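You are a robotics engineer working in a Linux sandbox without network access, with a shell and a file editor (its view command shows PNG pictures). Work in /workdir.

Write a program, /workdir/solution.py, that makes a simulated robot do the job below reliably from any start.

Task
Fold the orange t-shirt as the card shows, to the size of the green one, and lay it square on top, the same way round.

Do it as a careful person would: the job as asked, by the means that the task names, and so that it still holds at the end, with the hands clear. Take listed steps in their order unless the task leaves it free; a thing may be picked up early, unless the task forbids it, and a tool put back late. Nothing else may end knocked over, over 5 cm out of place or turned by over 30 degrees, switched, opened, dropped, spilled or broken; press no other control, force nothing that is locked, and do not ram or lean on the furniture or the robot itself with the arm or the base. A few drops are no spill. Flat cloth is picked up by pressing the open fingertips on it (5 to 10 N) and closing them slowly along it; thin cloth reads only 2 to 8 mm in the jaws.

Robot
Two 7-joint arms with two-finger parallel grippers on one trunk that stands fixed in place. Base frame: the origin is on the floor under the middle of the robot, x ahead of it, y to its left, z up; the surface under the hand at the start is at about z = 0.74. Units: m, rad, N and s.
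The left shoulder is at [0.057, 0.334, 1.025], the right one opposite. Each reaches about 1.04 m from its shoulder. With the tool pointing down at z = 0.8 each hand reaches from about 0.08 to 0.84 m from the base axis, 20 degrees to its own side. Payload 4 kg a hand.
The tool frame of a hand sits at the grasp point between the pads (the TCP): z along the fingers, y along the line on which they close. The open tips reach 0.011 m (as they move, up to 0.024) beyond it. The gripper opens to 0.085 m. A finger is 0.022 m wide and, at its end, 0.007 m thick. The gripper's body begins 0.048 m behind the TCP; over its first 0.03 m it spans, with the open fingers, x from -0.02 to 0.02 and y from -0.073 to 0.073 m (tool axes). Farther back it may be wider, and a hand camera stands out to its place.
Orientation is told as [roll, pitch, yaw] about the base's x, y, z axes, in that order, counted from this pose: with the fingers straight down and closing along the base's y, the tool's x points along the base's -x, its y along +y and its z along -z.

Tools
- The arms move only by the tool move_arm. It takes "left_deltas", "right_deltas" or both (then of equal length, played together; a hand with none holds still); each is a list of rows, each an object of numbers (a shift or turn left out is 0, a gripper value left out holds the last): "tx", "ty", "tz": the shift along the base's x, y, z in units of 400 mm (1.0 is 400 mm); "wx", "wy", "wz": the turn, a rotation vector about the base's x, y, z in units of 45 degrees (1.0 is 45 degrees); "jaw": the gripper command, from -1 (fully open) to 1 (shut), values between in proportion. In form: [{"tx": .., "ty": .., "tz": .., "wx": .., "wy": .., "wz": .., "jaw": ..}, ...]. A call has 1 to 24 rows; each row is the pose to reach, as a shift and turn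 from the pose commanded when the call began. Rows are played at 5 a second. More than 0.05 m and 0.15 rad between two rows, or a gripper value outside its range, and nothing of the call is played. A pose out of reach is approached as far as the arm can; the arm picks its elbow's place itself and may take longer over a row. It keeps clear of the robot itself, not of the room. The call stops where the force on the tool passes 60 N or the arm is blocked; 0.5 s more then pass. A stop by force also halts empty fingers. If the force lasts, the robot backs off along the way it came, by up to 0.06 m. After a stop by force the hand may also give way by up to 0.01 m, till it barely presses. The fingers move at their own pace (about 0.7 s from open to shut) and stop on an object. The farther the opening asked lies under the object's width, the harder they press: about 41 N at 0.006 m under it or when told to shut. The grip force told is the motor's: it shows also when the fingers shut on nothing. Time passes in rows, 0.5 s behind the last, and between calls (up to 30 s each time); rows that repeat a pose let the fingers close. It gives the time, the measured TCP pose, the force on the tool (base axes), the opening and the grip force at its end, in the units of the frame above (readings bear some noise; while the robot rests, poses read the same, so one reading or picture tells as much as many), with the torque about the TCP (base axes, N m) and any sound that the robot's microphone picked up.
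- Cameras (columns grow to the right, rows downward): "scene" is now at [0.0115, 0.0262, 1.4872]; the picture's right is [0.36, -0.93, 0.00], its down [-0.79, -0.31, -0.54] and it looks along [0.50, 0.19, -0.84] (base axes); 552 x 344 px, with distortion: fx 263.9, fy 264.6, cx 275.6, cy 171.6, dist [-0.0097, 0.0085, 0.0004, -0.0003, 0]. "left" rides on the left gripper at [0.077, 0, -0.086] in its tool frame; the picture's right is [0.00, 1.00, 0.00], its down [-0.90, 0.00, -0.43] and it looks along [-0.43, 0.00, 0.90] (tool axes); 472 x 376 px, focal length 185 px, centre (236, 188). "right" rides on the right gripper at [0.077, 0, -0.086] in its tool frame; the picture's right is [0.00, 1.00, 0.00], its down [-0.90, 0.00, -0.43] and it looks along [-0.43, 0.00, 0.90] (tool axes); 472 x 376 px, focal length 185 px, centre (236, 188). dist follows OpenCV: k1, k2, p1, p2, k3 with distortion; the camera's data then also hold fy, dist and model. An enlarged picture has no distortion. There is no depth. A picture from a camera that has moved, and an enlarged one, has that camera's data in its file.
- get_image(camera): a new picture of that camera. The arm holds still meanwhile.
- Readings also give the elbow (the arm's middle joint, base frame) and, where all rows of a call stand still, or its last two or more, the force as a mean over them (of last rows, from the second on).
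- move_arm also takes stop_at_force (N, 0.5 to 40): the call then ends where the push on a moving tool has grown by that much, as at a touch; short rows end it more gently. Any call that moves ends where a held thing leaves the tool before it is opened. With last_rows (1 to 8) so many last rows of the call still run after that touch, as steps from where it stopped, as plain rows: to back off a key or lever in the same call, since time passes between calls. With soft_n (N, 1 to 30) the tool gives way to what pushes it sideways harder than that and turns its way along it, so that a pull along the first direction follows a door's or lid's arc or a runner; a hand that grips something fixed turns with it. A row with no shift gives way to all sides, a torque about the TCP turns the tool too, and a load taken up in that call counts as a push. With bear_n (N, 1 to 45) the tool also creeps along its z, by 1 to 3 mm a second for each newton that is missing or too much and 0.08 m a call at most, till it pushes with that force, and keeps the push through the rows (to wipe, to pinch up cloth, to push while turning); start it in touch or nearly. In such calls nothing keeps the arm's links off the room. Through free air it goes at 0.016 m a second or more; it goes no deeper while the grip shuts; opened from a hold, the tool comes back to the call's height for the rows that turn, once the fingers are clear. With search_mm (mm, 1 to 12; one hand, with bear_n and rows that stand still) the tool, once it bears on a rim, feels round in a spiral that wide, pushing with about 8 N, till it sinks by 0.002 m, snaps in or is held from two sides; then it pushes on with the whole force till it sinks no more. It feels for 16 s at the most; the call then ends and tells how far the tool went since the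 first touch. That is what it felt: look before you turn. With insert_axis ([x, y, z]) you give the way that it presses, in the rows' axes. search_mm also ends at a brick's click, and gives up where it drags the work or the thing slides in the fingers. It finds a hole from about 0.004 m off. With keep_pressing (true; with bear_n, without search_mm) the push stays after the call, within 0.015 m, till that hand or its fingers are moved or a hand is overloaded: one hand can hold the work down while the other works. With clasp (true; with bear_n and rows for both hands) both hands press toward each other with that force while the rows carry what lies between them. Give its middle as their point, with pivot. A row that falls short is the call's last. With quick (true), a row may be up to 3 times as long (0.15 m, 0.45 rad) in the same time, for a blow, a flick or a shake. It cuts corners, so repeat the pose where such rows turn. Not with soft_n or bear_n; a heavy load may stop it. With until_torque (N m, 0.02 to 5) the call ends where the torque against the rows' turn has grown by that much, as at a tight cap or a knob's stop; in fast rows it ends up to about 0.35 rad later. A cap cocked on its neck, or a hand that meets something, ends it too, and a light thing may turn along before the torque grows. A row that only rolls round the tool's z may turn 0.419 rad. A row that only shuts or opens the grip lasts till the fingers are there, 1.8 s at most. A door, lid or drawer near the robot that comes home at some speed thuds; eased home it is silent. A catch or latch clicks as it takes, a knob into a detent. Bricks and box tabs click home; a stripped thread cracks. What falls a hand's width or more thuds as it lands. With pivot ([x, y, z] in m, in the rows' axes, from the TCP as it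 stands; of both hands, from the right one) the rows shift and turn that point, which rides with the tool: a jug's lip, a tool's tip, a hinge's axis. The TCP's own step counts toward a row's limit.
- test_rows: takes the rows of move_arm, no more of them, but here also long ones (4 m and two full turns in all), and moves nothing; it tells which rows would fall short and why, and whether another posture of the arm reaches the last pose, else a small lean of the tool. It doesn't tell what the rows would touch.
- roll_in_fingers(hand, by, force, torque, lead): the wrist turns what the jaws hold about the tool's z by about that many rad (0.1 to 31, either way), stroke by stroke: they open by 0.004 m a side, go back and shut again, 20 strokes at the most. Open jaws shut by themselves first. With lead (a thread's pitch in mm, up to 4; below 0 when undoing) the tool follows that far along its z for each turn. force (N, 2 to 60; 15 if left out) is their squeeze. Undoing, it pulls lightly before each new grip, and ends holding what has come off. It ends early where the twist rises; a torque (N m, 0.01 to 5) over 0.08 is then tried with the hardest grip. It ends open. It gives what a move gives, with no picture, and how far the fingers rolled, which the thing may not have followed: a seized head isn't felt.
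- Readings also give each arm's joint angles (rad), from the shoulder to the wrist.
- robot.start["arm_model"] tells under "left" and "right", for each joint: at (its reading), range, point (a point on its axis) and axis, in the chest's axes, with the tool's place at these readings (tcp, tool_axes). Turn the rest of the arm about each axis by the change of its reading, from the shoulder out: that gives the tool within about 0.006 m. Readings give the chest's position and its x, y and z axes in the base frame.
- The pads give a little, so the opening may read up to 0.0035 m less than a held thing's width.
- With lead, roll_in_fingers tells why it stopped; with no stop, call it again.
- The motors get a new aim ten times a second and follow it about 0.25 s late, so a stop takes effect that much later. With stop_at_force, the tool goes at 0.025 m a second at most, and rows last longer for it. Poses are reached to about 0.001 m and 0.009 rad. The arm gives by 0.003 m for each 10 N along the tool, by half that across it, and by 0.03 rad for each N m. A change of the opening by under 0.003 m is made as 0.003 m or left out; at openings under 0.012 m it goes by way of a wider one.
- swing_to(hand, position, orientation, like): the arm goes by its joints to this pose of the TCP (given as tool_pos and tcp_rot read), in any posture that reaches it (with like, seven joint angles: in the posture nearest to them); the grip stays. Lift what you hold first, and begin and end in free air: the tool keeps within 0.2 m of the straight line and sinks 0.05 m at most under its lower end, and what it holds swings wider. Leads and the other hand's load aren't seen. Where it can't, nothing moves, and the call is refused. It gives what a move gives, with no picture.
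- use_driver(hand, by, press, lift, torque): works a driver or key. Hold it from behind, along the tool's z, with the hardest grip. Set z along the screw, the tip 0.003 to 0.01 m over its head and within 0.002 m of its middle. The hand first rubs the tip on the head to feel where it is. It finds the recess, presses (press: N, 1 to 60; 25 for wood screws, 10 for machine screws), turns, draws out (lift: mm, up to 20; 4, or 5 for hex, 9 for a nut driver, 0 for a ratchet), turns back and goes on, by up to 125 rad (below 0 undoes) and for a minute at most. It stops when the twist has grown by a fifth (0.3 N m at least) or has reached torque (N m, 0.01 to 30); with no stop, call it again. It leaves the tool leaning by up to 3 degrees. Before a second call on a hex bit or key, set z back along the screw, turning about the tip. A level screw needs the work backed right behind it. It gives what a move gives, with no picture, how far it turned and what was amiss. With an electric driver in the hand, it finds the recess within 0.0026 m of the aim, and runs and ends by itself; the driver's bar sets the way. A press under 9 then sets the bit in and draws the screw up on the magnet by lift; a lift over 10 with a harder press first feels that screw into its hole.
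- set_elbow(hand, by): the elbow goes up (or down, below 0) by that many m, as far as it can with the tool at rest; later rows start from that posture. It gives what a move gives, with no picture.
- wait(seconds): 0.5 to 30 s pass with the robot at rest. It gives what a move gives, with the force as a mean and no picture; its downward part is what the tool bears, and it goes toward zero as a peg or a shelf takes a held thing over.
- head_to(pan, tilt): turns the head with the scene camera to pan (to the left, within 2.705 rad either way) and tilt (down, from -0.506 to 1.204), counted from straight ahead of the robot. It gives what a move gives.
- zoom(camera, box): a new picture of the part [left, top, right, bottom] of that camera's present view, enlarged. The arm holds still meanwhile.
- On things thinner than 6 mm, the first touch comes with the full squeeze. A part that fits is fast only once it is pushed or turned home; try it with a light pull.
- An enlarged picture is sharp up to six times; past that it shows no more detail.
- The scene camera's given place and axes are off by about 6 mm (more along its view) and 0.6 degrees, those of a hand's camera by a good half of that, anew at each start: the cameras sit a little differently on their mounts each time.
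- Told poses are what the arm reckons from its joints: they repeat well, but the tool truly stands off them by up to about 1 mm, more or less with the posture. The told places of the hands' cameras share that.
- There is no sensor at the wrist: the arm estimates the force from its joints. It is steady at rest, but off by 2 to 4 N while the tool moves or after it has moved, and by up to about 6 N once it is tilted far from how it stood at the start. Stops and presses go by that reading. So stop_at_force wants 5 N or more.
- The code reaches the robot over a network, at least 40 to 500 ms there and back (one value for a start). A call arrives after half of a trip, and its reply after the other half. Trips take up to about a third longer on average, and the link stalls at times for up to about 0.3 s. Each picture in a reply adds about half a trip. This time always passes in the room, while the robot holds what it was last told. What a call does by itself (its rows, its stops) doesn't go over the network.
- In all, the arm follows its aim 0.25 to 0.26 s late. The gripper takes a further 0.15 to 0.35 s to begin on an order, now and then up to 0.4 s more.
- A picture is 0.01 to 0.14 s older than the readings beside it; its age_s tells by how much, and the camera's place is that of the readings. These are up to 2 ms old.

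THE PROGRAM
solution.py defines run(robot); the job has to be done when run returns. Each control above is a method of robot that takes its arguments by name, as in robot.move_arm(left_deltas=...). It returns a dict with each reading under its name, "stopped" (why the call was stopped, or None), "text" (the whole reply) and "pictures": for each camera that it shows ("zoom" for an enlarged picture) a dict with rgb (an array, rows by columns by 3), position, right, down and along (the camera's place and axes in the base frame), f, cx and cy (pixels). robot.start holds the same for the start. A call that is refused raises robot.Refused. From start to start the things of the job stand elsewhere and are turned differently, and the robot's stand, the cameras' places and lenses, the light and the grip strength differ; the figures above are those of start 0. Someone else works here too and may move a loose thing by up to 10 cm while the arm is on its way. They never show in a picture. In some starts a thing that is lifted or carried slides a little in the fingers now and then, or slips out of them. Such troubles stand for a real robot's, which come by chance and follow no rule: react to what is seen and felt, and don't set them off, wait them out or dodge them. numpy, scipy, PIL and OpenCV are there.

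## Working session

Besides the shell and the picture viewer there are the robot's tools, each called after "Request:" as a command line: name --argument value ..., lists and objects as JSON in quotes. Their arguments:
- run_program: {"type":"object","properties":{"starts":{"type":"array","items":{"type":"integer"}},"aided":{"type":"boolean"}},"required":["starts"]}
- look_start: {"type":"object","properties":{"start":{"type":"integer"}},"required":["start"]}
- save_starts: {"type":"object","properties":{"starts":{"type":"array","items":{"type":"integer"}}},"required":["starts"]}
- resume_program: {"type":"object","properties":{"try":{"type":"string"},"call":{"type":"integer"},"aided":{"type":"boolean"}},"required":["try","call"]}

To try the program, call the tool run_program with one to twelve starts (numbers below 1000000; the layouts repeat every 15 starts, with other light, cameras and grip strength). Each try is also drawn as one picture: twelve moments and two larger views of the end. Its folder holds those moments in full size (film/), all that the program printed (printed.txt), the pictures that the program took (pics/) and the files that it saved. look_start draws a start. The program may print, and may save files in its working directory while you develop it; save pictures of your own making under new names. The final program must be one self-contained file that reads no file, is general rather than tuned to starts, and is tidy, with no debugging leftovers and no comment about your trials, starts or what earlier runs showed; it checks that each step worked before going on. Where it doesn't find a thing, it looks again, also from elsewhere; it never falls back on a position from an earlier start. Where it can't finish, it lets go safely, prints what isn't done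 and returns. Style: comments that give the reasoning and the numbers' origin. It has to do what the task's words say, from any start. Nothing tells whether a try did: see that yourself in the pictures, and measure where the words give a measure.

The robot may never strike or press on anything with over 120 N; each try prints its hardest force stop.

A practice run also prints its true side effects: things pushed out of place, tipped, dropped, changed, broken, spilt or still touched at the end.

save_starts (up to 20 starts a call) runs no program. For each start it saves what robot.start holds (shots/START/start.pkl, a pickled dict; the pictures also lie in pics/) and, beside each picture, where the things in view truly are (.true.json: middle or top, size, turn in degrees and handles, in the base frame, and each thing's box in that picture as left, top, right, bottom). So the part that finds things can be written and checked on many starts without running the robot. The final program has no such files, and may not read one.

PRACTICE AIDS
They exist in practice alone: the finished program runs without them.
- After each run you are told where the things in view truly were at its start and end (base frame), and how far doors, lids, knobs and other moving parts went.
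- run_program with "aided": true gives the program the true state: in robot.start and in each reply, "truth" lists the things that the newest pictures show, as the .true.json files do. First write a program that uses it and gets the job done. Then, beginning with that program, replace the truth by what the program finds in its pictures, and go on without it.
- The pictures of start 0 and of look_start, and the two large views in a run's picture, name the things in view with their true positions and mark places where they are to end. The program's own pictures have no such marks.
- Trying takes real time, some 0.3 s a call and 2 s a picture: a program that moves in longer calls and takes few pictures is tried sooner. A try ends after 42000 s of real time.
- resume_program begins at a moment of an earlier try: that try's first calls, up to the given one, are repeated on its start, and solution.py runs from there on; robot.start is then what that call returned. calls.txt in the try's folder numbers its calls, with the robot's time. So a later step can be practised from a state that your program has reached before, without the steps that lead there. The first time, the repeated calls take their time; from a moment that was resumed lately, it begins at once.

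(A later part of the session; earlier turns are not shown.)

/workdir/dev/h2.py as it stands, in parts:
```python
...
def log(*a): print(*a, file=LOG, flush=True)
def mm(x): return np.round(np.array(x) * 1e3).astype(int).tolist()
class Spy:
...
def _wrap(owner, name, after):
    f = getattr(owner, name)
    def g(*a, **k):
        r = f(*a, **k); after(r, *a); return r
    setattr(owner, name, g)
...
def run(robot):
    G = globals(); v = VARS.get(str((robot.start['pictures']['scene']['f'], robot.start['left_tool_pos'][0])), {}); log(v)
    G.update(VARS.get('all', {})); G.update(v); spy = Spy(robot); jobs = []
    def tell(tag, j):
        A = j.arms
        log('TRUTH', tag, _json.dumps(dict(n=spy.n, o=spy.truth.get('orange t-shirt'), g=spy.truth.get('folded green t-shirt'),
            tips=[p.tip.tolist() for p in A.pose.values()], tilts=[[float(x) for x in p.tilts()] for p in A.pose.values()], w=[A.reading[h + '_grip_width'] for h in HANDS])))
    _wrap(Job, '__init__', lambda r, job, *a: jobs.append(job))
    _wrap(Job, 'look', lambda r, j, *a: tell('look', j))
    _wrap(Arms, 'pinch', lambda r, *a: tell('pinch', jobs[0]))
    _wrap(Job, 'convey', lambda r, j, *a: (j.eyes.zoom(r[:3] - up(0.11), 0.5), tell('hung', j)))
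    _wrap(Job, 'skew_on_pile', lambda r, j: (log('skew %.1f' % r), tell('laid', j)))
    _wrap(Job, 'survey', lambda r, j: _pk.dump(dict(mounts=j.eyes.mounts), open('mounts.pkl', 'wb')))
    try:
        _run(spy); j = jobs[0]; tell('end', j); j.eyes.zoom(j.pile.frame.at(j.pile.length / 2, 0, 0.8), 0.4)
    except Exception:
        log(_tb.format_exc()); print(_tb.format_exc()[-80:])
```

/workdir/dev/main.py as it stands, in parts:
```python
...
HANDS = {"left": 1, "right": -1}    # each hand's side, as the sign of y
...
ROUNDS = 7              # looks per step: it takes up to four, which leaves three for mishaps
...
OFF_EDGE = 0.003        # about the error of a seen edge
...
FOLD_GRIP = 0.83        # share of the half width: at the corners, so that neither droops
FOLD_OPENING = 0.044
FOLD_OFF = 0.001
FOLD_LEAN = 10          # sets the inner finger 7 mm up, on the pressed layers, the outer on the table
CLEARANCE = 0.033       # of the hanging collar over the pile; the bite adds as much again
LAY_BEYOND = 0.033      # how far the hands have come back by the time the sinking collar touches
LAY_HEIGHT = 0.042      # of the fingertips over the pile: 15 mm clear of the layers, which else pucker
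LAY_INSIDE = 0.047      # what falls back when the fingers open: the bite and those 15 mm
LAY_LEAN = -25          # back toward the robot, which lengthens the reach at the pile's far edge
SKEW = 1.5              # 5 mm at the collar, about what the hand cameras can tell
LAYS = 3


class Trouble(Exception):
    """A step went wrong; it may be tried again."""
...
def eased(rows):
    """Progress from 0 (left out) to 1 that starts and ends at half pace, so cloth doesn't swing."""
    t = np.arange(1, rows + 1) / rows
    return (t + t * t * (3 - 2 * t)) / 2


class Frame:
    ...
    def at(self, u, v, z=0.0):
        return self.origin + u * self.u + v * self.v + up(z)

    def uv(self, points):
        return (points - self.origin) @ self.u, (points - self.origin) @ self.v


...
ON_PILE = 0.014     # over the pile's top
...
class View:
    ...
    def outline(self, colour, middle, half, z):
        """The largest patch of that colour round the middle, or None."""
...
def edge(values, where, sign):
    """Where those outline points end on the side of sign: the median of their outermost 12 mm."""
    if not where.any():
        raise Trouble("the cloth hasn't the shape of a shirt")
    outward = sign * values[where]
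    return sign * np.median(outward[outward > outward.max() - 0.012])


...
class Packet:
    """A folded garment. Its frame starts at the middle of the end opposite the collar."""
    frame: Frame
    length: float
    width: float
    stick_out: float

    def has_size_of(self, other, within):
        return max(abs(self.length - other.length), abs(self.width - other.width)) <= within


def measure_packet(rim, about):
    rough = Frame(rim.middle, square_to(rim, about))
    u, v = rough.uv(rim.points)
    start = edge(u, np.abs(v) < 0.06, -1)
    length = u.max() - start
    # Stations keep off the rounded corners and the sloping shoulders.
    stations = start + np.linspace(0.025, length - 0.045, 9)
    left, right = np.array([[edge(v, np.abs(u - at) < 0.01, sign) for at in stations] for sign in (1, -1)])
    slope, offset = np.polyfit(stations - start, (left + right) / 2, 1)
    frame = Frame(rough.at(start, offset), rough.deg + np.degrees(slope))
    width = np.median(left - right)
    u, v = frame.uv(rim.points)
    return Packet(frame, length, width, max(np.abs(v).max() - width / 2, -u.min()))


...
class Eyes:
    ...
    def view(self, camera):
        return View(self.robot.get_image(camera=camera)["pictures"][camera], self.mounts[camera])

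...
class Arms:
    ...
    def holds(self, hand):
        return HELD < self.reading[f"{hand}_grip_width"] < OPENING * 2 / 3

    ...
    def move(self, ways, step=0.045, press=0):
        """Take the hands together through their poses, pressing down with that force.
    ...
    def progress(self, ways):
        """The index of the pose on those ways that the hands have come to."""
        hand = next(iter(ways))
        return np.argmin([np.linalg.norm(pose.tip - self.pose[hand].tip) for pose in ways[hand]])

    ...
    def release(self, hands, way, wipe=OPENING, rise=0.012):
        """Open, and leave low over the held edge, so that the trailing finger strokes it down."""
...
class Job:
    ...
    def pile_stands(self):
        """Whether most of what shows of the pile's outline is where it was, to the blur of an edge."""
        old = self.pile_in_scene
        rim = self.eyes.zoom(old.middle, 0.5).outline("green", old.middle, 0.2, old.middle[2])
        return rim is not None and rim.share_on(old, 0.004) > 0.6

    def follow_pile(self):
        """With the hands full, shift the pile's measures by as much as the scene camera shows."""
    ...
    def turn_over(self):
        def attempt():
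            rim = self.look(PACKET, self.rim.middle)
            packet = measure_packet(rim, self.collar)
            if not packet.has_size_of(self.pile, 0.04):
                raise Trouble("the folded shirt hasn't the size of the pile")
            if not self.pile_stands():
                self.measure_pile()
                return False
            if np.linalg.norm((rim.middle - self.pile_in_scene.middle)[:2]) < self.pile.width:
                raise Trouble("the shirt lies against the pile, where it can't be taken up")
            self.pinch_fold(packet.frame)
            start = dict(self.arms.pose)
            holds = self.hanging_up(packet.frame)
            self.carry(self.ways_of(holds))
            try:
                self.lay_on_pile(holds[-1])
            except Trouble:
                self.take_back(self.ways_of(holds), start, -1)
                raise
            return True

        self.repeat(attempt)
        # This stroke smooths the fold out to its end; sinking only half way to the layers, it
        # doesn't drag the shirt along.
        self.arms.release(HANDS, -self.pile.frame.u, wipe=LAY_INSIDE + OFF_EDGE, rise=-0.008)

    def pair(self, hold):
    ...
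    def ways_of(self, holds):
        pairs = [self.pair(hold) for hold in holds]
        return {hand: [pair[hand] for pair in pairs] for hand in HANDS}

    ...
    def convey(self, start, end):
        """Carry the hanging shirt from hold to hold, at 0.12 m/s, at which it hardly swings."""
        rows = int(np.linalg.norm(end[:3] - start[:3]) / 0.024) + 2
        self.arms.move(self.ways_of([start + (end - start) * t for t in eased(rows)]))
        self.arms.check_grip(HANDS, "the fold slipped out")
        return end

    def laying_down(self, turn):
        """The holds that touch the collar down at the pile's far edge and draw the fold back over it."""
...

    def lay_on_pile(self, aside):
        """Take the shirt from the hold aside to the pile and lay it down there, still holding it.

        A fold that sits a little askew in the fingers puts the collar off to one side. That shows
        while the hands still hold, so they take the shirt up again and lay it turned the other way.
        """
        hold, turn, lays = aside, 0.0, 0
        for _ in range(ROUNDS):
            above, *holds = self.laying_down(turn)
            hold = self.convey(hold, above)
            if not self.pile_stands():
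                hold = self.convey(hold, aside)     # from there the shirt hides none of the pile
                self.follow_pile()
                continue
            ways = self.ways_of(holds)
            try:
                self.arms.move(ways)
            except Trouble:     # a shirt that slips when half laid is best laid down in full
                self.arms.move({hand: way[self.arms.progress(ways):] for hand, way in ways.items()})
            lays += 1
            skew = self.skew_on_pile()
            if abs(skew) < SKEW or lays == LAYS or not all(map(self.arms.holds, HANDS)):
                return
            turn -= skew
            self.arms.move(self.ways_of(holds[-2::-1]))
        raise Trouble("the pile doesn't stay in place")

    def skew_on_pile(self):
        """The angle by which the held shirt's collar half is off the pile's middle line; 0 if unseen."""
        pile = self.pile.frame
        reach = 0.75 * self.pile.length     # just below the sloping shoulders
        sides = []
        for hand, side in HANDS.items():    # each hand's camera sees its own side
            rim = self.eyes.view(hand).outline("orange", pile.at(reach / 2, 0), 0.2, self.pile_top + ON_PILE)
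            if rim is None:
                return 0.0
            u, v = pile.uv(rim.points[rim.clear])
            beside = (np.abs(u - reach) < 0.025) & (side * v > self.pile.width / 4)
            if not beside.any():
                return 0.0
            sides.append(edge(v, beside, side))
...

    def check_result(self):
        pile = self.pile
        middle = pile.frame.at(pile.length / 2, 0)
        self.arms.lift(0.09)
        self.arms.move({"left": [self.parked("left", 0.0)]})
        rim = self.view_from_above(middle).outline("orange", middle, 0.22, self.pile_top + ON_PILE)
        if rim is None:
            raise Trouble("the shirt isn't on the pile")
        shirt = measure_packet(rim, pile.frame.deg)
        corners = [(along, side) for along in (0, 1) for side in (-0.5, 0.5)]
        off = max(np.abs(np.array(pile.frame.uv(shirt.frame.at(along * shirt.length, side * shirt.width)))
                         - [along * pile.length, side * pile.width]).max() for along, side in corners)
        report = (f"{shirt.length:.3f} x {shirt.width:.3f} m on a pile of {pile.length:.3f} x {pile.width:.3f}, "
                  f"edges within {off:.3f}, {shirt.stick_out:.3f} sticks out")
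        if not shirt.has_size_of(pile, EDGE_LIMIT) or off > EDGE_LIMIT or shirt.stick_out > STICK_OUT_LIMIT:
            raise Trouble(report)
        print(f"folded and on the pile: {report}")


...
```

View /tmp/a.png

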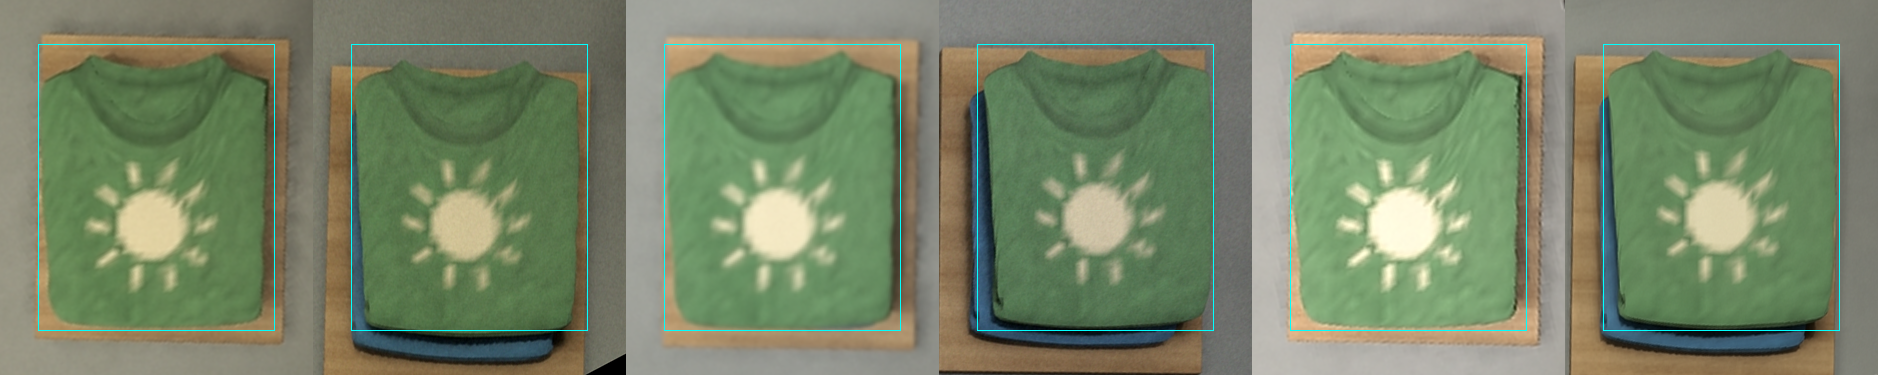

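```bash
cd /workdir/dev; python - <<'E'
s=open('main.py').read()
def rep(a,b):
    global s
    assert s.count(a)==1,(a,s.count(a)); s=s.replace(a,b)
rep('''    width: float
    stick_out: float
''','''    width: float
    stick_out: float
    neck: float     # the length along the middle, where the neck dips between the collar's points
''')
rep('''    return Packet(frame, length, width, max(np.abs(v).max() - width / 2, -u.min()))
''','''    return Packet(frame, length, width, max(np.abs(v).max() - width / 2, -u.min()), edge(u, np.abs(v) < 0.015, 1))
''')
rep("LAY_BEYOND = 0.033 ","LAY_BEYOND = 0.040 ")
rep("LAY_INSIDE = 0.047      # what falls back when the fingers open: the bite and those 15 mm",
    "LAY_INSIDE = 0.065      # the deepest bite and those 15 mm: up to there the hands don't drag the shirt")
rep('''SKEW = 1.5              # 5 mm at the collar, about what the hand cameras can tell
LAYS = 3
''','''IN_PLACE = 0.003        # about what the hand cameras can tell
DRAWS = 5               # two take up the slack, two draw the shirt home, and one is to spare
SKEW = 2.5              # 7 mm at the collar
LAYS = 2
''')
rep("FOLD_OPENING = 0.044\nFOLD_OFF = 0.001\n","FOLD_OPENING = 0.04\nFOLD_OFF = 0.005\n")
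rep('''        self.arms.release(HANDS, -self.pile.frame.u, wipe=LAY_INSIDE + OFF_EDGE, rise=-0.008)
''','''        inside = max(self.pile.frame.uv(pose.tip)[0] for pose in self.arms.pose.values())
        self.arms.release(HANDS, -self.pile.frame.u, wipe=inside + OFF_EDGE, rise=-0.008)
''')
a=s.index('    def lay_on_pile(self, aside):'); b=s.index('    def check_result(self):')
s=s[:a]+'''    def lay_on_pile(self, aside):
        """Take the shirt from the hold aside to the pile and lay it down there, still holding it.

        If it can't be drawn square, the hands take it up again and lay it turned the other way.
        """
        hold, turn, lays = aside, 0.0, 0
        for _ in range(ROUNDS):
            above, *holds = self.laying_down(turn)
            hold = self.convey(hold, above)
            if not self.pile_stands():
                hold = self.convey(hold, aside)     # from there the shirt hides none of the pile
                self.follow_pile()
                continue
            ways = self.ways_of(holds)
            try:
                self.arms.move(ways)
            except Trouble:     # a shirt that slips when half laid is best laid down in full
                self.arms.move({hand: way[self.arms.progress(ways):] for hand, way in ways.items()})
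            lays += 1
            last, skew = self.draw_square(holds[-1])
            if abs(skew) < SKEW or lays == LAYS or not all(map(self.arms.holds, HANDS)):
                return
            turn = last[3] - self.pile.frame.deg - skew
            self.arms.move(self.ways_of(holds[-2::-1]))
        raise Trouble("the pile doesn't stay in place")

    def draw_square(self, hold):
        """Draw the laid shirt back until its neck is over the pile's; gives the last hold and skew.

        Each bite is a few mm deeper or shallower than the other, and cloth can't be pushed. So the
        shirt is laid a little too far out, and each hand draws by as much as its own side needs.
        """
        spacing = FOLD_GRIP * self.pile.width
        for draws in range(DRAWS + 1):
            beyond, skew = self.offsets_on_pile(hold)
            lever = np.radians(skew) * spacing / 2
            left, right = np.clip([beyond - lever, beyond + lever], 0, 0.015)
            if max(left, right) < IN_PLACE or draws == DRAWS or not all(map(self.arms.holds, HANDS)):
                break
            step = np.r_[-self.pile.frame.u * (left + right) / 2, np.degrees((left - right) / spacing), 0]
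            self.arms.move(self.ways_of([hold + step * t for t in eased(3)]))
            hold = hold + step
        return hold, skew

    def offsets_on_pile(self, hold):
        """How far the held shirt's neck lies beyond the pile's, and its skew; zeros if unseen."""
        pile = self.pile.frame
        reach = 0.75 * self.pile.length     # just below the sloping shoulders
        necks, sides = [], []
        for hand, side in HANDS.items():    # each hand's camera sees the neck and its own side
            rim = self.eyes.view(hand).outline("orange", pile.at(reach / 2, 0), 0.2, self.pile_top + ON_PILE)
            if rim is None:
                return 0.0, 0.0
            u, v = pile.uv(rim.points[rim.clear])
            ahead = (np.abs(v) < 0.015) & (u > reach)
            beside = (np.abs(u - reach) < 0.025) & (side * v > self.pile.width / 4)
            if not (ahead.any() and beside.any()):
                return 0.0, 0.0
            necks.append(edge(u, ahead, 1))
            sides.append(edge(v, beside, side))
        return np.mean(necks) - self.pile.neck, np.degrees(np.arctan2(np.mean(sides), reach - pile.uv(hold[:3])[0]))

'''+s[b:]
open('main.py','w').write(s)
h=open('h2.py').read()
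h=h.replace("""_wrap(Job, 'skew_on_pile', lambda r, j: (log('skew %.1f' % r), tell('laid', j)))""","""_wrap(Job, 'offsets_on_pile', lambda r, j, *a: (log('offsets %.1f %.1f' % (r[0] * 1e3, r[1])), tell('laid', j)))""")
open('h2.py','w').write(h)
r=open('rep3.py').read()
r=r.replace("""s+=f" -> laid{f(o['neck'])}\"""","""s+=f" >h{mm(F.uv(tips)[0])}n{f(o['neck'])}\"""")
open('rep3.py','w').write(r)
E
grep -n "skew_on_pile\|Packet(" *.py | grep -v main_0; sed -n 1,60p fake2.py
```

```text
col2.py:40:    self.skew_on_pile()
harness.py:88:    _wrap(Job, 'skew_on_pile', lambda r, j: (log('   skew %.1f' % r), spy.tell('laid')))
main.py:344:    return Packet(frame, length, width, max(np.abs(v).max() - width / 2, -u.min()), edge(u, np.abs(v) < 0.015, 1))
res.py:19:    job.eyes.mounts = S['mounts']; job.pile = Packet(Frame(*S['frame']), *S['size'], 0); job.pile_top = S['top']
res2.py:8:    E.mounts = S['mounts']; job.pile = Packet(Frame(*S['frame']), *S['size'], 0); job.pile_top = S['top']
res2.py:31:    wrap_('skew_on_pile', lambda r: print('skew %.1f' % r, 'w', [round(A.reading[h + '_grip_width'] * 1e3, 1) for h in HANDS]))
res3.py:20:    E.mounts = S['mounts']; job.pile = Packet(Frame(*S['frame']), *S['size'], 0); job.pile_top = S['top']
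# offline stand-in: flat-shaded renderer, paper-like cloth; checks row limits and the program's logic
import pickle,json,runpy,sys,numpy as np,os,cv2,time
from scipy.spatial.transform import Rotation as Rot
R0=Rot.from_matrix(np.diag([-1.,1,-1]))
class Refused(Exception): pass
def unit(d): return np.array([np.cos(np.radians(d)),np.sin(np.radians(d))])
SH=np.array([(0,.1655),(.265,.1655),(.262,.20),(.336,.259),(.42,.165),(.449,.053),(.437,.03),(.434,0)]); SH=np.r_[SH,SH[-2::-1]*[1,-1]]
PK=np.array([(0,.09),(.205,.09),(.221,.053),(.209,.03),(.206,0)]); PK=np.r_[PK,PK[-2::-1]*[1,-1]]
def put(P,o,d): return o+P[:,:1]*unit(d)+P[:,1:]*unit(d+90)
def mask(P):
    m=np.zeros((1500,1500),np.uint8); cv2.fillPoly(m,[np.int32((P+[0,.75])*1000*16)],1,shift=4); return m
def warp(m,A,b):   # p -> A p + b, in m
    o=np.array([0,.75]); return cv2.warpAffine(m,np.c_[A,(b+o-A@o)*1000],(1500,1500),flags=cv2.INTER_NEAREST)
class Fake:
    Refused=Refused
    def __init__(s,n,events={}):
        s.start=pickle.load(open(f'/workdir/shots/{n}/start.pkl','rb')); s.n=0; s.events=dict(events)
        T={t['name']:t for c in ('scene','left','right') for t in json.load(open(f'/workdir/shots/{n}/pics/000_{c}.true.json'))['things']}
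        o=T['orange t-shirt']; hem=np.mean(o['own_corners'][:2],0)[:2]; d=np.array(o['neck'])[:2]-hem
        s.shirt=mask(put(SH,hem,np.degrees(np.arctan2(d[1],d[0])))); s.z=0.743
        g=T.get('folded green t-shirt',dict(centre=[.45,-.3],yaw=-90)); s.pd=g['yaw']+90; s.po=np.array(g['centre'][:2])-unit(s.pd)*.11
        s.edge=0.27 if o['centre'][0]>0.56 else 0.22
        s.st={k:v for k,v in s.start.items() if k!='pictures'}; s.st.update(text='',stopped=None); s.pan=0.37; s.w={'left':.085,'right':.085}; s.held={}
        s.rng=np.random.default_rng(n); s.err={c:s.rng.normal(size=6)*np.array([.006]*3+[.003]*3)*(1 if c=='scene' else .55) for c in ('scene','left','right')}
        s.tex=cv2.GaussianBlur(s.rng.random((1500,1500)).astype(np.float32),(0,0),5); s.tex=(s.tex>0.51); s.npinch=0
    def R(s,h): return Rot.from_euler('xyz',s.st[h+'_tcp_rot'])*R0
    def tip(s,h): return np.array(s.st[h+'_tool_pos'])+s.R(h).apply([0,0,.024])
    def tick(s,dt,what):
        s.n+=1; s.st=dict(s.st); s.st['time']+=dt
        if os.environ.get('V'): print('  ',s.n,what,*[np.round(s.tip(h),3) for h in s.w],s.w)
        e=s.events.pop(s.n,None)
        if e=='shirt': s.shirt=warp(s.shirt,np.eye(2),np.array([0.03,0.07]))
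        if e=='pile': s.po=s.po+[0.04,-0.06]; s.pd+=8
        if e=='slip': s.held.pop('left',None); s.st['left_grip_width']=0.0
        return s.st
    def move_arm(s,**kw):
        s.st=dict(s.st); a={h:s.tip(h) for h in s.w}; w0=dict(s.w); hs=[]
        for h in s.w:
            rows=kw.get(h+'_deltas')
            if not rows: continue
            assert 1<=len(rows)<=24; hs.append(h); json.dumps(rows)
            pd=np.zeros(3); pr=Rot.identity()
            for i,r in enumerate(rows):
                d=np.array([r.get(k,0) for k in('tx','ty','tz')])*.4; R=Rot.from_rotvec(np.array([r.get(k,0) for k in('wx','wy','wz')])*np.pi/4)
                if np.linalg.norm(d-pd)>0.05 or (R*pr.inv()).magnitude()>0.15 or abs(r.get('jaw',0))>1: raise AssertionError(f'{h} row {i} of {len(rows)} {np.linalg.norm(d-pd)} {(R*pr.inv()).magnitude()} {r}')
                pd,pr=d,R
                if 'jaw' in r: s.w[h]=(1-r['jaw'])/2*.085
                Rn=R*s.R(h); p=np.array(s.st[h+'_tool_pos'])+d; st=np.linalg.norm(p-Rn.apply([0,0,.3095])-[.06,.333*(1 if h=='left' else -1),1.025])
                if not .246<st<.722: print('    reach',s.n+1,h,i,round(st,3))
                if (p+Rn.apply([0,0,.024]))[2]<0.737: print('    low',s.n+1,h,i,(p+Rn.apply([0,0,.024]))[2])
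            s.st[h+'_tool_pos']=(np.array(s.st[h+'_tool_pos'])+pd).tolist()
            s.st[h+'_tcp_rot']=(pr*Rot.from_euler('xyz',s.st[h+'_tcp_rot'])).as_euler('xyz').tolist(); n=len(rows)
        b={h:s.tip(h) for h in s.w}
        if kw.get('bear_n') and w0[hs[0]]<1e-4:
            an=lambda q:np.arctan2(*(q['left']-q['right'])[1::-1]); A=Rot.from_euler('z',an(b)-an(a)).as_matrix()[:2,:2]
            s.shirt=warp(s.shirt,A,(b['left']+b['right'])[:2]/2-A@(a['left']+a['right'])[:2]/2)
        elif kw.get('bear_n'):
            s.held={h:b[h] for h in hs if s.shirt[int((b[h][1]+.75)*1e3),int(b[h][0]*1e3)]}; s.npinch+=1
        elif s.held and max(s.w[h] for h in s.held)>0.01:
            p=np.mean(list(s.held.values()),0); q=np.mean([a[h] for h in s.held],0); d=(q-p)[:2]
```

```bash
cd /workdir/dev; ls; wc -l main.py main_019.py; cmp main_019.py ../solution.py
```

```text
cmp.py
col.py
col2.py
e1.py
e2.py
e3.py
fake.py
fake2.py
fin.py
fix.pkl
h2.py
harness.py
hng.py
hull.py
kin.py
lg.py
lib0.py
lib1.py
main.py
main_009.py
main_010.py
main_011.py
main_019.py
main_026.py
meas.py
mk.py
mkres.py
mkres2.py
mkres3.py
ord.py
ph.py
rep.py
rep2.py
rep3.py
res.py
res2.py
res3.py
sh.py
side.py
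skw.py
skw2.py
skw3.py
slv.py
steps1.py
steps2.py
stg.py
stg2.py
stg3.py
swg.py
t2.py
tcal.py
theld.py
tpile.py
treal.py
truth_011.txt
truth_019.txt
tst.py
vis.py
viz.py
vres.py
vres2.py
vres3.py
  1076 main.py
  1045 main_019.py
  2121 total
```

```bash
cd /workdir/dev; sed -n 1,420p main.py
```

```text
"""Fold the orange t-shirt as the card shows and lay it square on the green one.

The card's steps: 1 face down (as the shirt lies), 2 sides and sleeves in, 3 hem up to the
collar, 4 turn over, on the pile. Every fold is made with both hands, so that its line comes out
straight. Between folds the shirt is slid over the table to where both hands reach the next edge.
Each step starts from a new picture and is checked by the grip and by the next picture.

Lengths are in m and angles in degrees, in the base frame, unless a name says otherwise.
"""
import re
from dataclasses import dataclass, replace

import cv2
import numpy as np
from scipy.optimize import least_squares
from scipy.spatial import cKDTree
from scipy.spatial.transform import Rotation

# ---- The robot, from its description.
HANDS = {"left": 1, "right": -1}    # each hand's side, as the sign of y
TABLE = 0.74
FULL_OPENING = 0.085
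TIP = 0.024                         # closed fingertips beyond the TCP
WRIST = 0.3335                      # wrist centre behind the fingertips (arm model)
SHOULDER = np.array([0.06, 0.333, 1.025])
NEAREST, FARTHEST = 0.247, 0.72     # shoulder to wrist, at the two ends of the elbow's range
FINGERS_DOWN = Rotation.from_matrix(np.diag([-1.0, 1.0, -1.0]))
ELBOW_UP = [-0.2, 0.6, -0.7, 1.6, 0.4, 1.2]     # joints 1 to 6, all far from their ends
HEAD_TILT = 1.05                    # rad; puts the middle of the table mid-picture

# ---- What the task calls neat.
EDGE_LIMIT = 0.025
STICK_OUT_LIMIT = 0.015
ROUNDS = 7              # looks per step: it takes up to four, which leaves three for mishaps

# ---- Pinching. The jaws close across an edge, the outer finger just off it, to scoop up every ply.
PINCH_FORCE = 7         # N; the middle of the 5 to 10 that flat cloth wants
DRAG_FORCE = 5          # N; the least push that stands out from the error of the force reading
OPENING = 0.03          # a bite that fills the pads and leaves only a short stub to lay flat
WIDE_OPENING = 0.04     # a sleeve's pointed tip and the thick fold need a deeper bite
OFF_EDGE = 0.003        # about the error of a seen edge
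HALF_BITE = 0.003       # half the thickness of bunched cloth in the jaws
LAST_GAP = 0.013        # under 12 mm the jaws make no small steps, so from here they shut in one
HELD = 0.001            # cloth reads 2 mm or more in the jaws, nothing reads 0
APART = 20              # sideways lean that keeps two hands' cameras off each other

# ---- Folding. Cloth doesn't crease but rounds over, and the bend uses up length: the line that an
# edge is mirrored in lies outside the finished edge by about half of what is stacked there.
SIDE_BEND = 0.009
HEM_BEND = 0.015
TAPER = 0.026           # the short flap at the hem springs back, and has to hide under the collar half
SLEEVE_TAPER = 0.008
HEM_GRIP = 0.72         # share of the half width: a finger's width in from the rolled sides

# ---- Turning over.
FOLD_GRIP = 0.83        # share of the half width: at the corners, so that neither droops
FOLD_OPENING = 0.04
FOLD_OFF = 0.005
FOLD_LEAN = 10          # sets the inner finger 7 mm up, on the pressed layers, the outer on the table
CLEARANCE = 0.033       # of the hanging collar over the pile; the bite adds as much again
LAY_BEYOND = 0.040      # how far the hands have come back by the time the sinking collar touches
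LAY_HEIGHT = 0.042      # of the fingertips over the pile: 15 mm clear of the layers, which else pucker
LAY_INSIDE = 0.065      # the deepest bite and those 15 mm: up to there the hands don't drag the shirt
LAY_LEAN = -25          # back toward the robot, which lengthens the reach at the pile's far edge
IN_PLACE = 0.003        # about what the hand cameras can tell
DRAWS = 5               # two take up the slack, two draw the shirt home, and one is to spare
SKEW = 2.5              # 7 mm at the collar
LAYS = 2


class Trouble(Exception):
    """A step went wrong; it may be tried again."""


# ------------------------------------------------------------------ geometry

def up(z):
    return np.array([0.0, 0.0, z])


def unit(deg):
    return np.array([np.cos(np.radians(deg)), np.sin(np.radians(deg)), 0.0])


def heading(vector):
    return np.degrees(np.arctan2(vector[1], vector[0]))


def wrap(deg, period=360):
    return (deg + period / 2) % period - period / 2


def eased(rows):
    """Progress from 0 (left out) to 1 that starts and ends at half pace, so cloth doesn't swing."""
    t = np.arange(1, rows + 1) / rows
    return (t + t * t * (3 - 2 * t)) / 2


class Frame:
    """Level axes on a garment: u runs toward the collar, v to the left of that."""

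    def __init__(self, origin, deg):
        self.origin = np.array([origin[0], origin[1], 0.0])
        self.deg = deg
        self.u, self.v = unit(deg), unit(deg + 90)

    def at(self, u, v, z=0.0):
        return self.origin + u * self.u + v * self.v + up(z)

    def uv(self, points):
        return (points - self.origin) @ self.u, (points - self.origin) @ self.v


# -------------------------------------------------------------------- seeing

# Weights on R, G, B and the least score, as a share of R + G + B. Orange cloth scores about 0.29
# and the wooden board 0.15; green cloth scores 0.10, and grey, blue, wood and orange 0 or less.
COLOURS = {"orange": (np.array([1.0, 0.0, -1.0]), 0.2), "green": (np.array([-0.5, 1.0, -0.5]), 0.06)}

# How far each camera may sit off its told place, per axis: turn (rad), then shift. These are the
# stated 0.6 degrees and 6 mm for the scene camera and a good half of that for the others.
MOUNT_ERROR = {"scene": [0.006] * 3 + [0.0035, 0.0035, 0.006],
               "left": [0.0035] * 3 + [0.002, 0.002, 0.0035],
               "right": [0.0035] * 3 + [0.002, 0.002, 0.0035]}

# Heights at which outlines are taken: half the thickness of what lies there.
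FLAT, STRIP, PACKET = TABLE + 0.003, TABLE + 0.007, TABLE + 0.012
ON_PILE = 0.014     # over the pile's top


class Outline:
    """The rim of a patch of cloth, as points about 1 mm apart."""

    def __init__(self, points, clear, whole):
        self.points = points
        self.clear = clear      # points that don't border on a finger or on the picture's edge
        self.whole = whole      # none of it is cut off by the picture's edge
        along = np.roll(points, -6, 0) - np.roll(points, 6, 0)
        self.along = along / (np.linalg.norm(along, axis=1, keepdims=True) + 1e-9)
        moments = cv2.moments(points[:, :2].astype(np.float32))
        self.middle = np.array([moments["m10"], moments["m01"], 0.0]) / moments["m00"] + up(points[0, 2])

    def share_on(self, other, within):
        """The share of this outline's clear points that lie on the other outline."""
        gaps = cKDTree(other.points[:, :2]).query(self.points[self.clear, :2])[0]
        return np.mean(gaps < within) if len(gaps) else 0.0


class View:
    """A picture with its camera's pose, corrected for the way the camera sits on its mount.

    Lens distortion is left out: only the wide scene picture has any (under a pixel or two), and
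    measures are taken from enlarged and hand pictures.
    """

    def __init__(self, picture, mount):
        self.picture = picture
        told = np.array([picture["right"], picture["down"], picture["along"]])
        self.axes = Rotation.from_rotvec(mount[:3]).as_matrix() @ told
        self.place = picture["position"] + mount[3:] @ told

    def rays(self, points):
        return (points - self.place) @ self.axes.T

    def hit(self, rays, z):
        ways = rays @ self.axes
        return self.place + ways * (z - self.place[2]) / ways[..., 2:]

    def pixels(self, points):
        rays = self.rays(points)
        scale = self.picture["f"] / np.maximum(rays[..., 2:], 1e-3)
        return rays[..., :2] * scale + [self.picture["cx"], self.picture["cy"]]

    def from_above(self, middle, half, z, step=0.001):
        """The picture redrawn on a square of the level z (0 outside it), and each pixel's place."""
        offsets = np.arange(-half, half, step)
        x, y = np.meshgrid(middle[0] + offsets, middle[1] + offsets)
        grid = np.stack([x, y, np.full_like(x, z)], -1)
        where = (self.pixels(grid) - 0.5).astype(np.float32)
        return cv2.remap(self.picture["rgb"].astype(np.float32) + 1, where, None, cv2.INTER_LINEAR), grid

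    def outline(self, colour, middle, half, z):
        """The largest patch of that colour round the middle, or None."""
        rgb, grid = self.from_above(middle, half, z)
        outside = cv2.erode(rgb[..., 0], np.ones((9, 9)), borderValue=0) == 0
        rgb = cv2.GaussianBlur(rgb, (0, 0), 1) + 1
        light = rgb.mean(-1)
        grey = (np.ptp(rgb, axis=-1) < 0.3 * light) & (light > 45)
        if grey.any():      # the table is grey, so its colour is the camera's cast
            rgb /= np.median(rgb[grey] / light[grey, None], axis=0)
        weights, least = COLOURS[colour]
        score = rgb @ weights / (rgb.sum(-1) + 60)      # the 60 quiets the grain of dark pixels
        if np.sum(score > least) < 3000:
            return None
        # Three quarters of the cloth's own score shuts out the board at any exposure. The true
        # edge is where blur has halved the score, so the patch then grows out to that.
        full = np.median(score[score > least])
        core = cv2.morphologyEx((score > 0.75 * full).astype(np.uint8), cv2.MORPH_OPEN, np.ones((5, 5)))
        mask = cv2.dilate(core, np.ones((7, 7))) & (score > 0.45 * full)
        rims = cv2.findContours(mask, cv2.RETR_EXTERNAL, cv2.CHAIN_APPROX_NONE)[0]
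        rim = max(rims, key=cv2.contourArea, default=None)
        if rim is None or cv2.contourArea(rim) < 3000:      # 30 cm2, more than a drawing on the card
            return None
        col, row = rim[:, 0].T
        dark = cv2.erode(light, np.ones((11, 11))) < 0.3 * np.median(light[mask > 0])   # the fingers
        return Outline(grid[row, col], ~(dark | outside)[row, col], not outside[row, col].any())


def calibrate(shots, middle):
    """Find how the cameras sit on their mounts, from their pictures of the flat shirt.

    shots holds (camera, picture), the scene camera's first. Each hand camera comes twice, turned
    half round in between: its error then shows with both signs, which makes the fit absolute.
    Gives the corrections and the least share of any one outline that they bring into line.
    """
    cameras = list(MOUNT_ERROR)
    spread = np.array(list(MOUNT_ERROR.values()))
    seen, normals = [], []
    for camera, picture in shots:
        view = View(picture, np.zeros(6))
        rim = view.outline("orange", middle, 0.36, FLAT)
        if rim is None or rim.clear.sum() < 300:    # 0.3 m of edge takes in a corner or two
            return None, 0.0
        every = 1 if camera == "scene" else 8
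        seen.append((cameras.index(camera), picture, view.rays(rim.points[rim.clear][::every])))
        normals.append(np.cross(rim.along[rim.clear][::every], up(1)))
    owner = np.concatenate([np.full(len(n), i) for i, n in enumerate(normals[1:])])
    scene_normals, hand_normals = normals[0], np.concatenate(normals[1:])

    def placed(errors):
        mounts = errors.reshape(3, 6) * spread
        points = [View(picture, mounts[i]).hit(rays, FLAT) for i, picture, rays in seen]
        return points[0], np.concatenate(points[1:])

    def misfit(errors, nearest, used):
        scene, hands = placed(errors)
        across = np.sum((hands - scene[nearest]) * hand_normals, axis=1)
        return np.r_[across[used] / 0.003, errors]      # 0.003: about the blur of an edge

    errors = np.zeros(18)
    for gate in (0.04, 0.03, 0.015, 0.008, 0.005, 0.004):   # from the worst error down to the blur
        scene, hands = placed(errors)
        # With the normals in the search, a point is matched to an edge that faces its way.
        nearest = cKDTree(np.c_[scene, 0.02 * scene_normals]).query(np.c_[hands, 0.02 * hand_normals])[1]
        used = np.linalg.norm(scene[nearest] - hands, axis=1) < gate
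        errors = least_squares(misfit, errors, args=(nearest, used)).x
    agreement = min(used[owner == i].mean() for i in np.unique(owner))
    return dict(zip(cameras, errors.reshape(3, 6) * spread)), agreement


def top_height(first, second, middle):
    """The level at which two views of a pile's top fall together; its print shows best in blue."""
    def likeness(z):
        tops = [view.from_above(middle, 0.07, z, 0.002)[0][..., 2] for view in (first, second)]
        return np.corrcoef([cv2.GaussianBlur(top, (0, 0), 1.5).ravel() for top in tops])[0, 1]

    return max(np.arange(TABLE, TABLE + 0.12, 0.001), key=likeness)


def table_edge(view, y):
    """The x of the table's near edge: the biggest step from the dark floor up to its top.

    It is sought from just ahead of the robot's stand (0.12) to well under the hands (0.42).
    """
    rgb, grid = view.from_above([0.27, y], 0.15, TABLE)
    light = np.median(np.log(rgb[100:200].mean(-1) + 10), axis=0)
    return grid[0, 5 + np.argmax(light[10:] - light[:-10]), 0]


def edge(values, where, sign):
    """Where those outline points end on the side of sign: the median of their outermost 12 mm."""
    if not where.any():
        raise Trouble("the cloth hasn't the shape of a shirt")
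    outward = sign * values[where]
    return sign * np.median(outward[outward > outward.max() - 0.012])


def square_to(rim, about):
    """The heading, within 45 degrees of about, that most of the outline runs along or across."""
    angles = np.degrees(np.arctan2(rim.along[:, 1], rim.along[:, 0]))
    rough = max(about + np.arange(-45, 45), key=lambda deg: np.sum(np.abs(wrap(angles - deg, 90)) < 4))

    def sharpness(deg):     # greatest where the straight edges each fall into one bin
        bins = np.arange(-0.4, 0.4, 0.0005)
        counts = np.float32([np.histogram(c, bins)[0] for c in Frame(rim.middle, deg).uv(rim.points)])
        return np.sum(cv2.GaussianBlur(counts, (19, 1), 3) ** 2)

    return max(rough + np.arange(-5, 5, 0.1), key=sharpness)


def collar_heading(rim):
    """Which way an open shirt's collar lies: opposite the one extreme that is a long straight edge."""
    def hem_length(deg):
        u = Frame(rim.middle, deg).uv(rim.points)[0]
        return np.sum(u < u.min() + 0.008)

    return max(square_to(rim, 0) + np.arange(0, 360, 90), key=hem_length)


def shirt_frame(rim, about, half_width=None):
    """The frame of an open or half open shirt, from the middle of its hem, and its length."""
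    rough = Frame(rim.middle, square_to(rim, about))
    u, v = rough.uv(rim.points)
    hem = edge(u, np.abs(v) < 0.07, -1)
    # The two points of the collar are the ends of the shirt, some 0.1 m apart; folds leave them be.
    first = np.argmax(u)
    second = np.argmax(np.where(np.abs(v - v[first]) > 0.07, u, -1))
    neck = np.mean([v[(u > u[i] - 0.003) & (np.abs(v - v[i]) < 0.015)].mean() for i in (first, second)])
    length = (u[first] + u[second]) / 2 - hem
    # At the hem, a side that is still open tells the middle better than the heading does.
    sides = {sign: edge(v, np.abs(u - hem - 0.04) < 0.02, sign) for sign in (1, -1)}
    half_width = half_width or (sides[1] - sides[-1]) / 2
    middles = [side - sign * half_width for sign, side in sides.items()]
    middle = np.mean([m for m in middles if abs(m - neck) < 0.012] or [neck])   # a folded side is far off
    origin = rough.at(hem, middle)
    return Frame(origin, heading(rough.at(hem + length, neck) - origin)), length


@dataclass
class Packet:
    """A folded garment. Its frame starts at the middle of the end opposite the collar."""
    frame: Frame
    length: float
    width: float
    stick_out: float
    neck: float     # the length along the middle, where the neck dips between the collar's points

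    def has_size_of(self, other, within):
        return max(abs(self.length - other.length), abs(self.width - other.width)) <= within


def measure_packet(rim, about):
    rough = Frame(rim.middle, square_to(rim, about))
    u, v = rough.uv(rim.points)
    start = edge(u, np.abs(v) < 0.06, -1)
    length = u.max() - start
    # Stations keep off the rounded corners and the sloping shoulders.
    stations = start + np.linspace(0.025, length - 0.045, 9)
    left, right = np.array([[edge(v, np.abs(u - at) < 0.01, sign) for at in stations] for sign in (1, -1)])
    slope, offset = np.polyfit(stations - start, (left + right) / 2, 1)
    frame = Frame(rough.at(start, offset), rough.deg + np.degrees(slope))
    width = np.median(left - right)
    u, v = frame.uv(rim.points)
    return Packet(frame, length, width, max(np.abs(v).max() - width / 2, -u.min()), edge(u, np.abs(v) < 0.015, 1))


def folded_collar_heading(rim):
    """Which way a folded shirt's collar lies: the neck makes that the one side that isn't straight."""
    def unevenness(deg):
        u, v = Frame(rim.middle, deg).uv(rim.points)
        return np.ptp(u[(np.abs(v) < 0.6 * v.max()) & (u > 0)])

    return wrap(max(square_to(rim, 0) + np.arange(0, 360, 90), key=unevenness))


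class Eyes:
    def __init__(self, robot):
        self.robot = robot
        self.mounts = {camera: np.zeros(6) for camera in MOUNT_ERROR}
        self.pan = None
        self.wide = None

    def view(self, camera):
        return View(self.robot.get_image(camera=camera)["pictures"][camera], self.mounts[camera])

    def look_round(self, pan):
        if pan != self.pan:
            self.robot.head_to(pan=pan, tilt=HEAD_TILT)
            self.pan = pan
        self.wide = self.view("scene")

    def zoom(self, middle, width):
        """An enlarged scene picture of that width round the middle."""
        size = np.array(self.wide.picture["rgb"].shape[1::-1])
        share = min(1.0, self.wide.picture["f"] * width / self.wide.rays(middle)[2] / size[0])
        half = size * share / 2
        centre = np.clip(self.wide.pixels(middle), half, size - half)
        box = [int(c) for c in (*(centre - half), *(centre + half))]
        return View(self.robot.zoom(camera="scene", box=box)["pictures"]["zoom"], self.mounts["scene"])

    def search(self, colour, z):
        """Yield rough places of that shirt: seen straight ahead, then with the head turned."""
        for pan in (0.0, 0.5, -0.5):
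            self.look_round(pan)
            rim = self.wide.outline(colour, [0.55, 0.0], 0.7, z)    # all that the arms can reach
            if rim is not None:
                yield rim.middle

    def find(self, colour, z, width, near=None):
        """The whole outline of that shirt and the view of it; where it isn't near, it is sought."""
        for places in ([] if near is None else [near], self.search(colour, z)):
            for place in places:
                place = np.array([place[0], place[1], z])
                view = self.zoom(place, width)
                rim = view.outline(colour, place, 0.4 * width, z)
                if rim is not None and rim.whole:
                    return rim, view
        raise Trouble(f"the {colour} shirt isn't to be seen whole")


# -------------------------------------------------------------------- moving

@dataclass
class Pose:
    """A hand, by its closed fingertips, yaw, the way its top leans (degrees) and its opening.

    Yaw isn't wrapped, as it stands for the wrist's turn. At +90 on the left and -90 on the right
    the wrists are mid-range and the jaws close along x. An opening of None keeps the grip.
    """
    tip: np.ndarray
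    yaw: float
    lean: np.ndarray
    opening: float = None

    def tilts(self):
        return self.lean @ unit(self.yaw), self.lean @ unit(self.yaw + 90)

    def rotation(self):
        forward, sideways = self.tilts()
        return Rotation.from_euler("ZXY", [self.yaw, -sideways, forward], degrees=True) * FINGERS_DOWN
```

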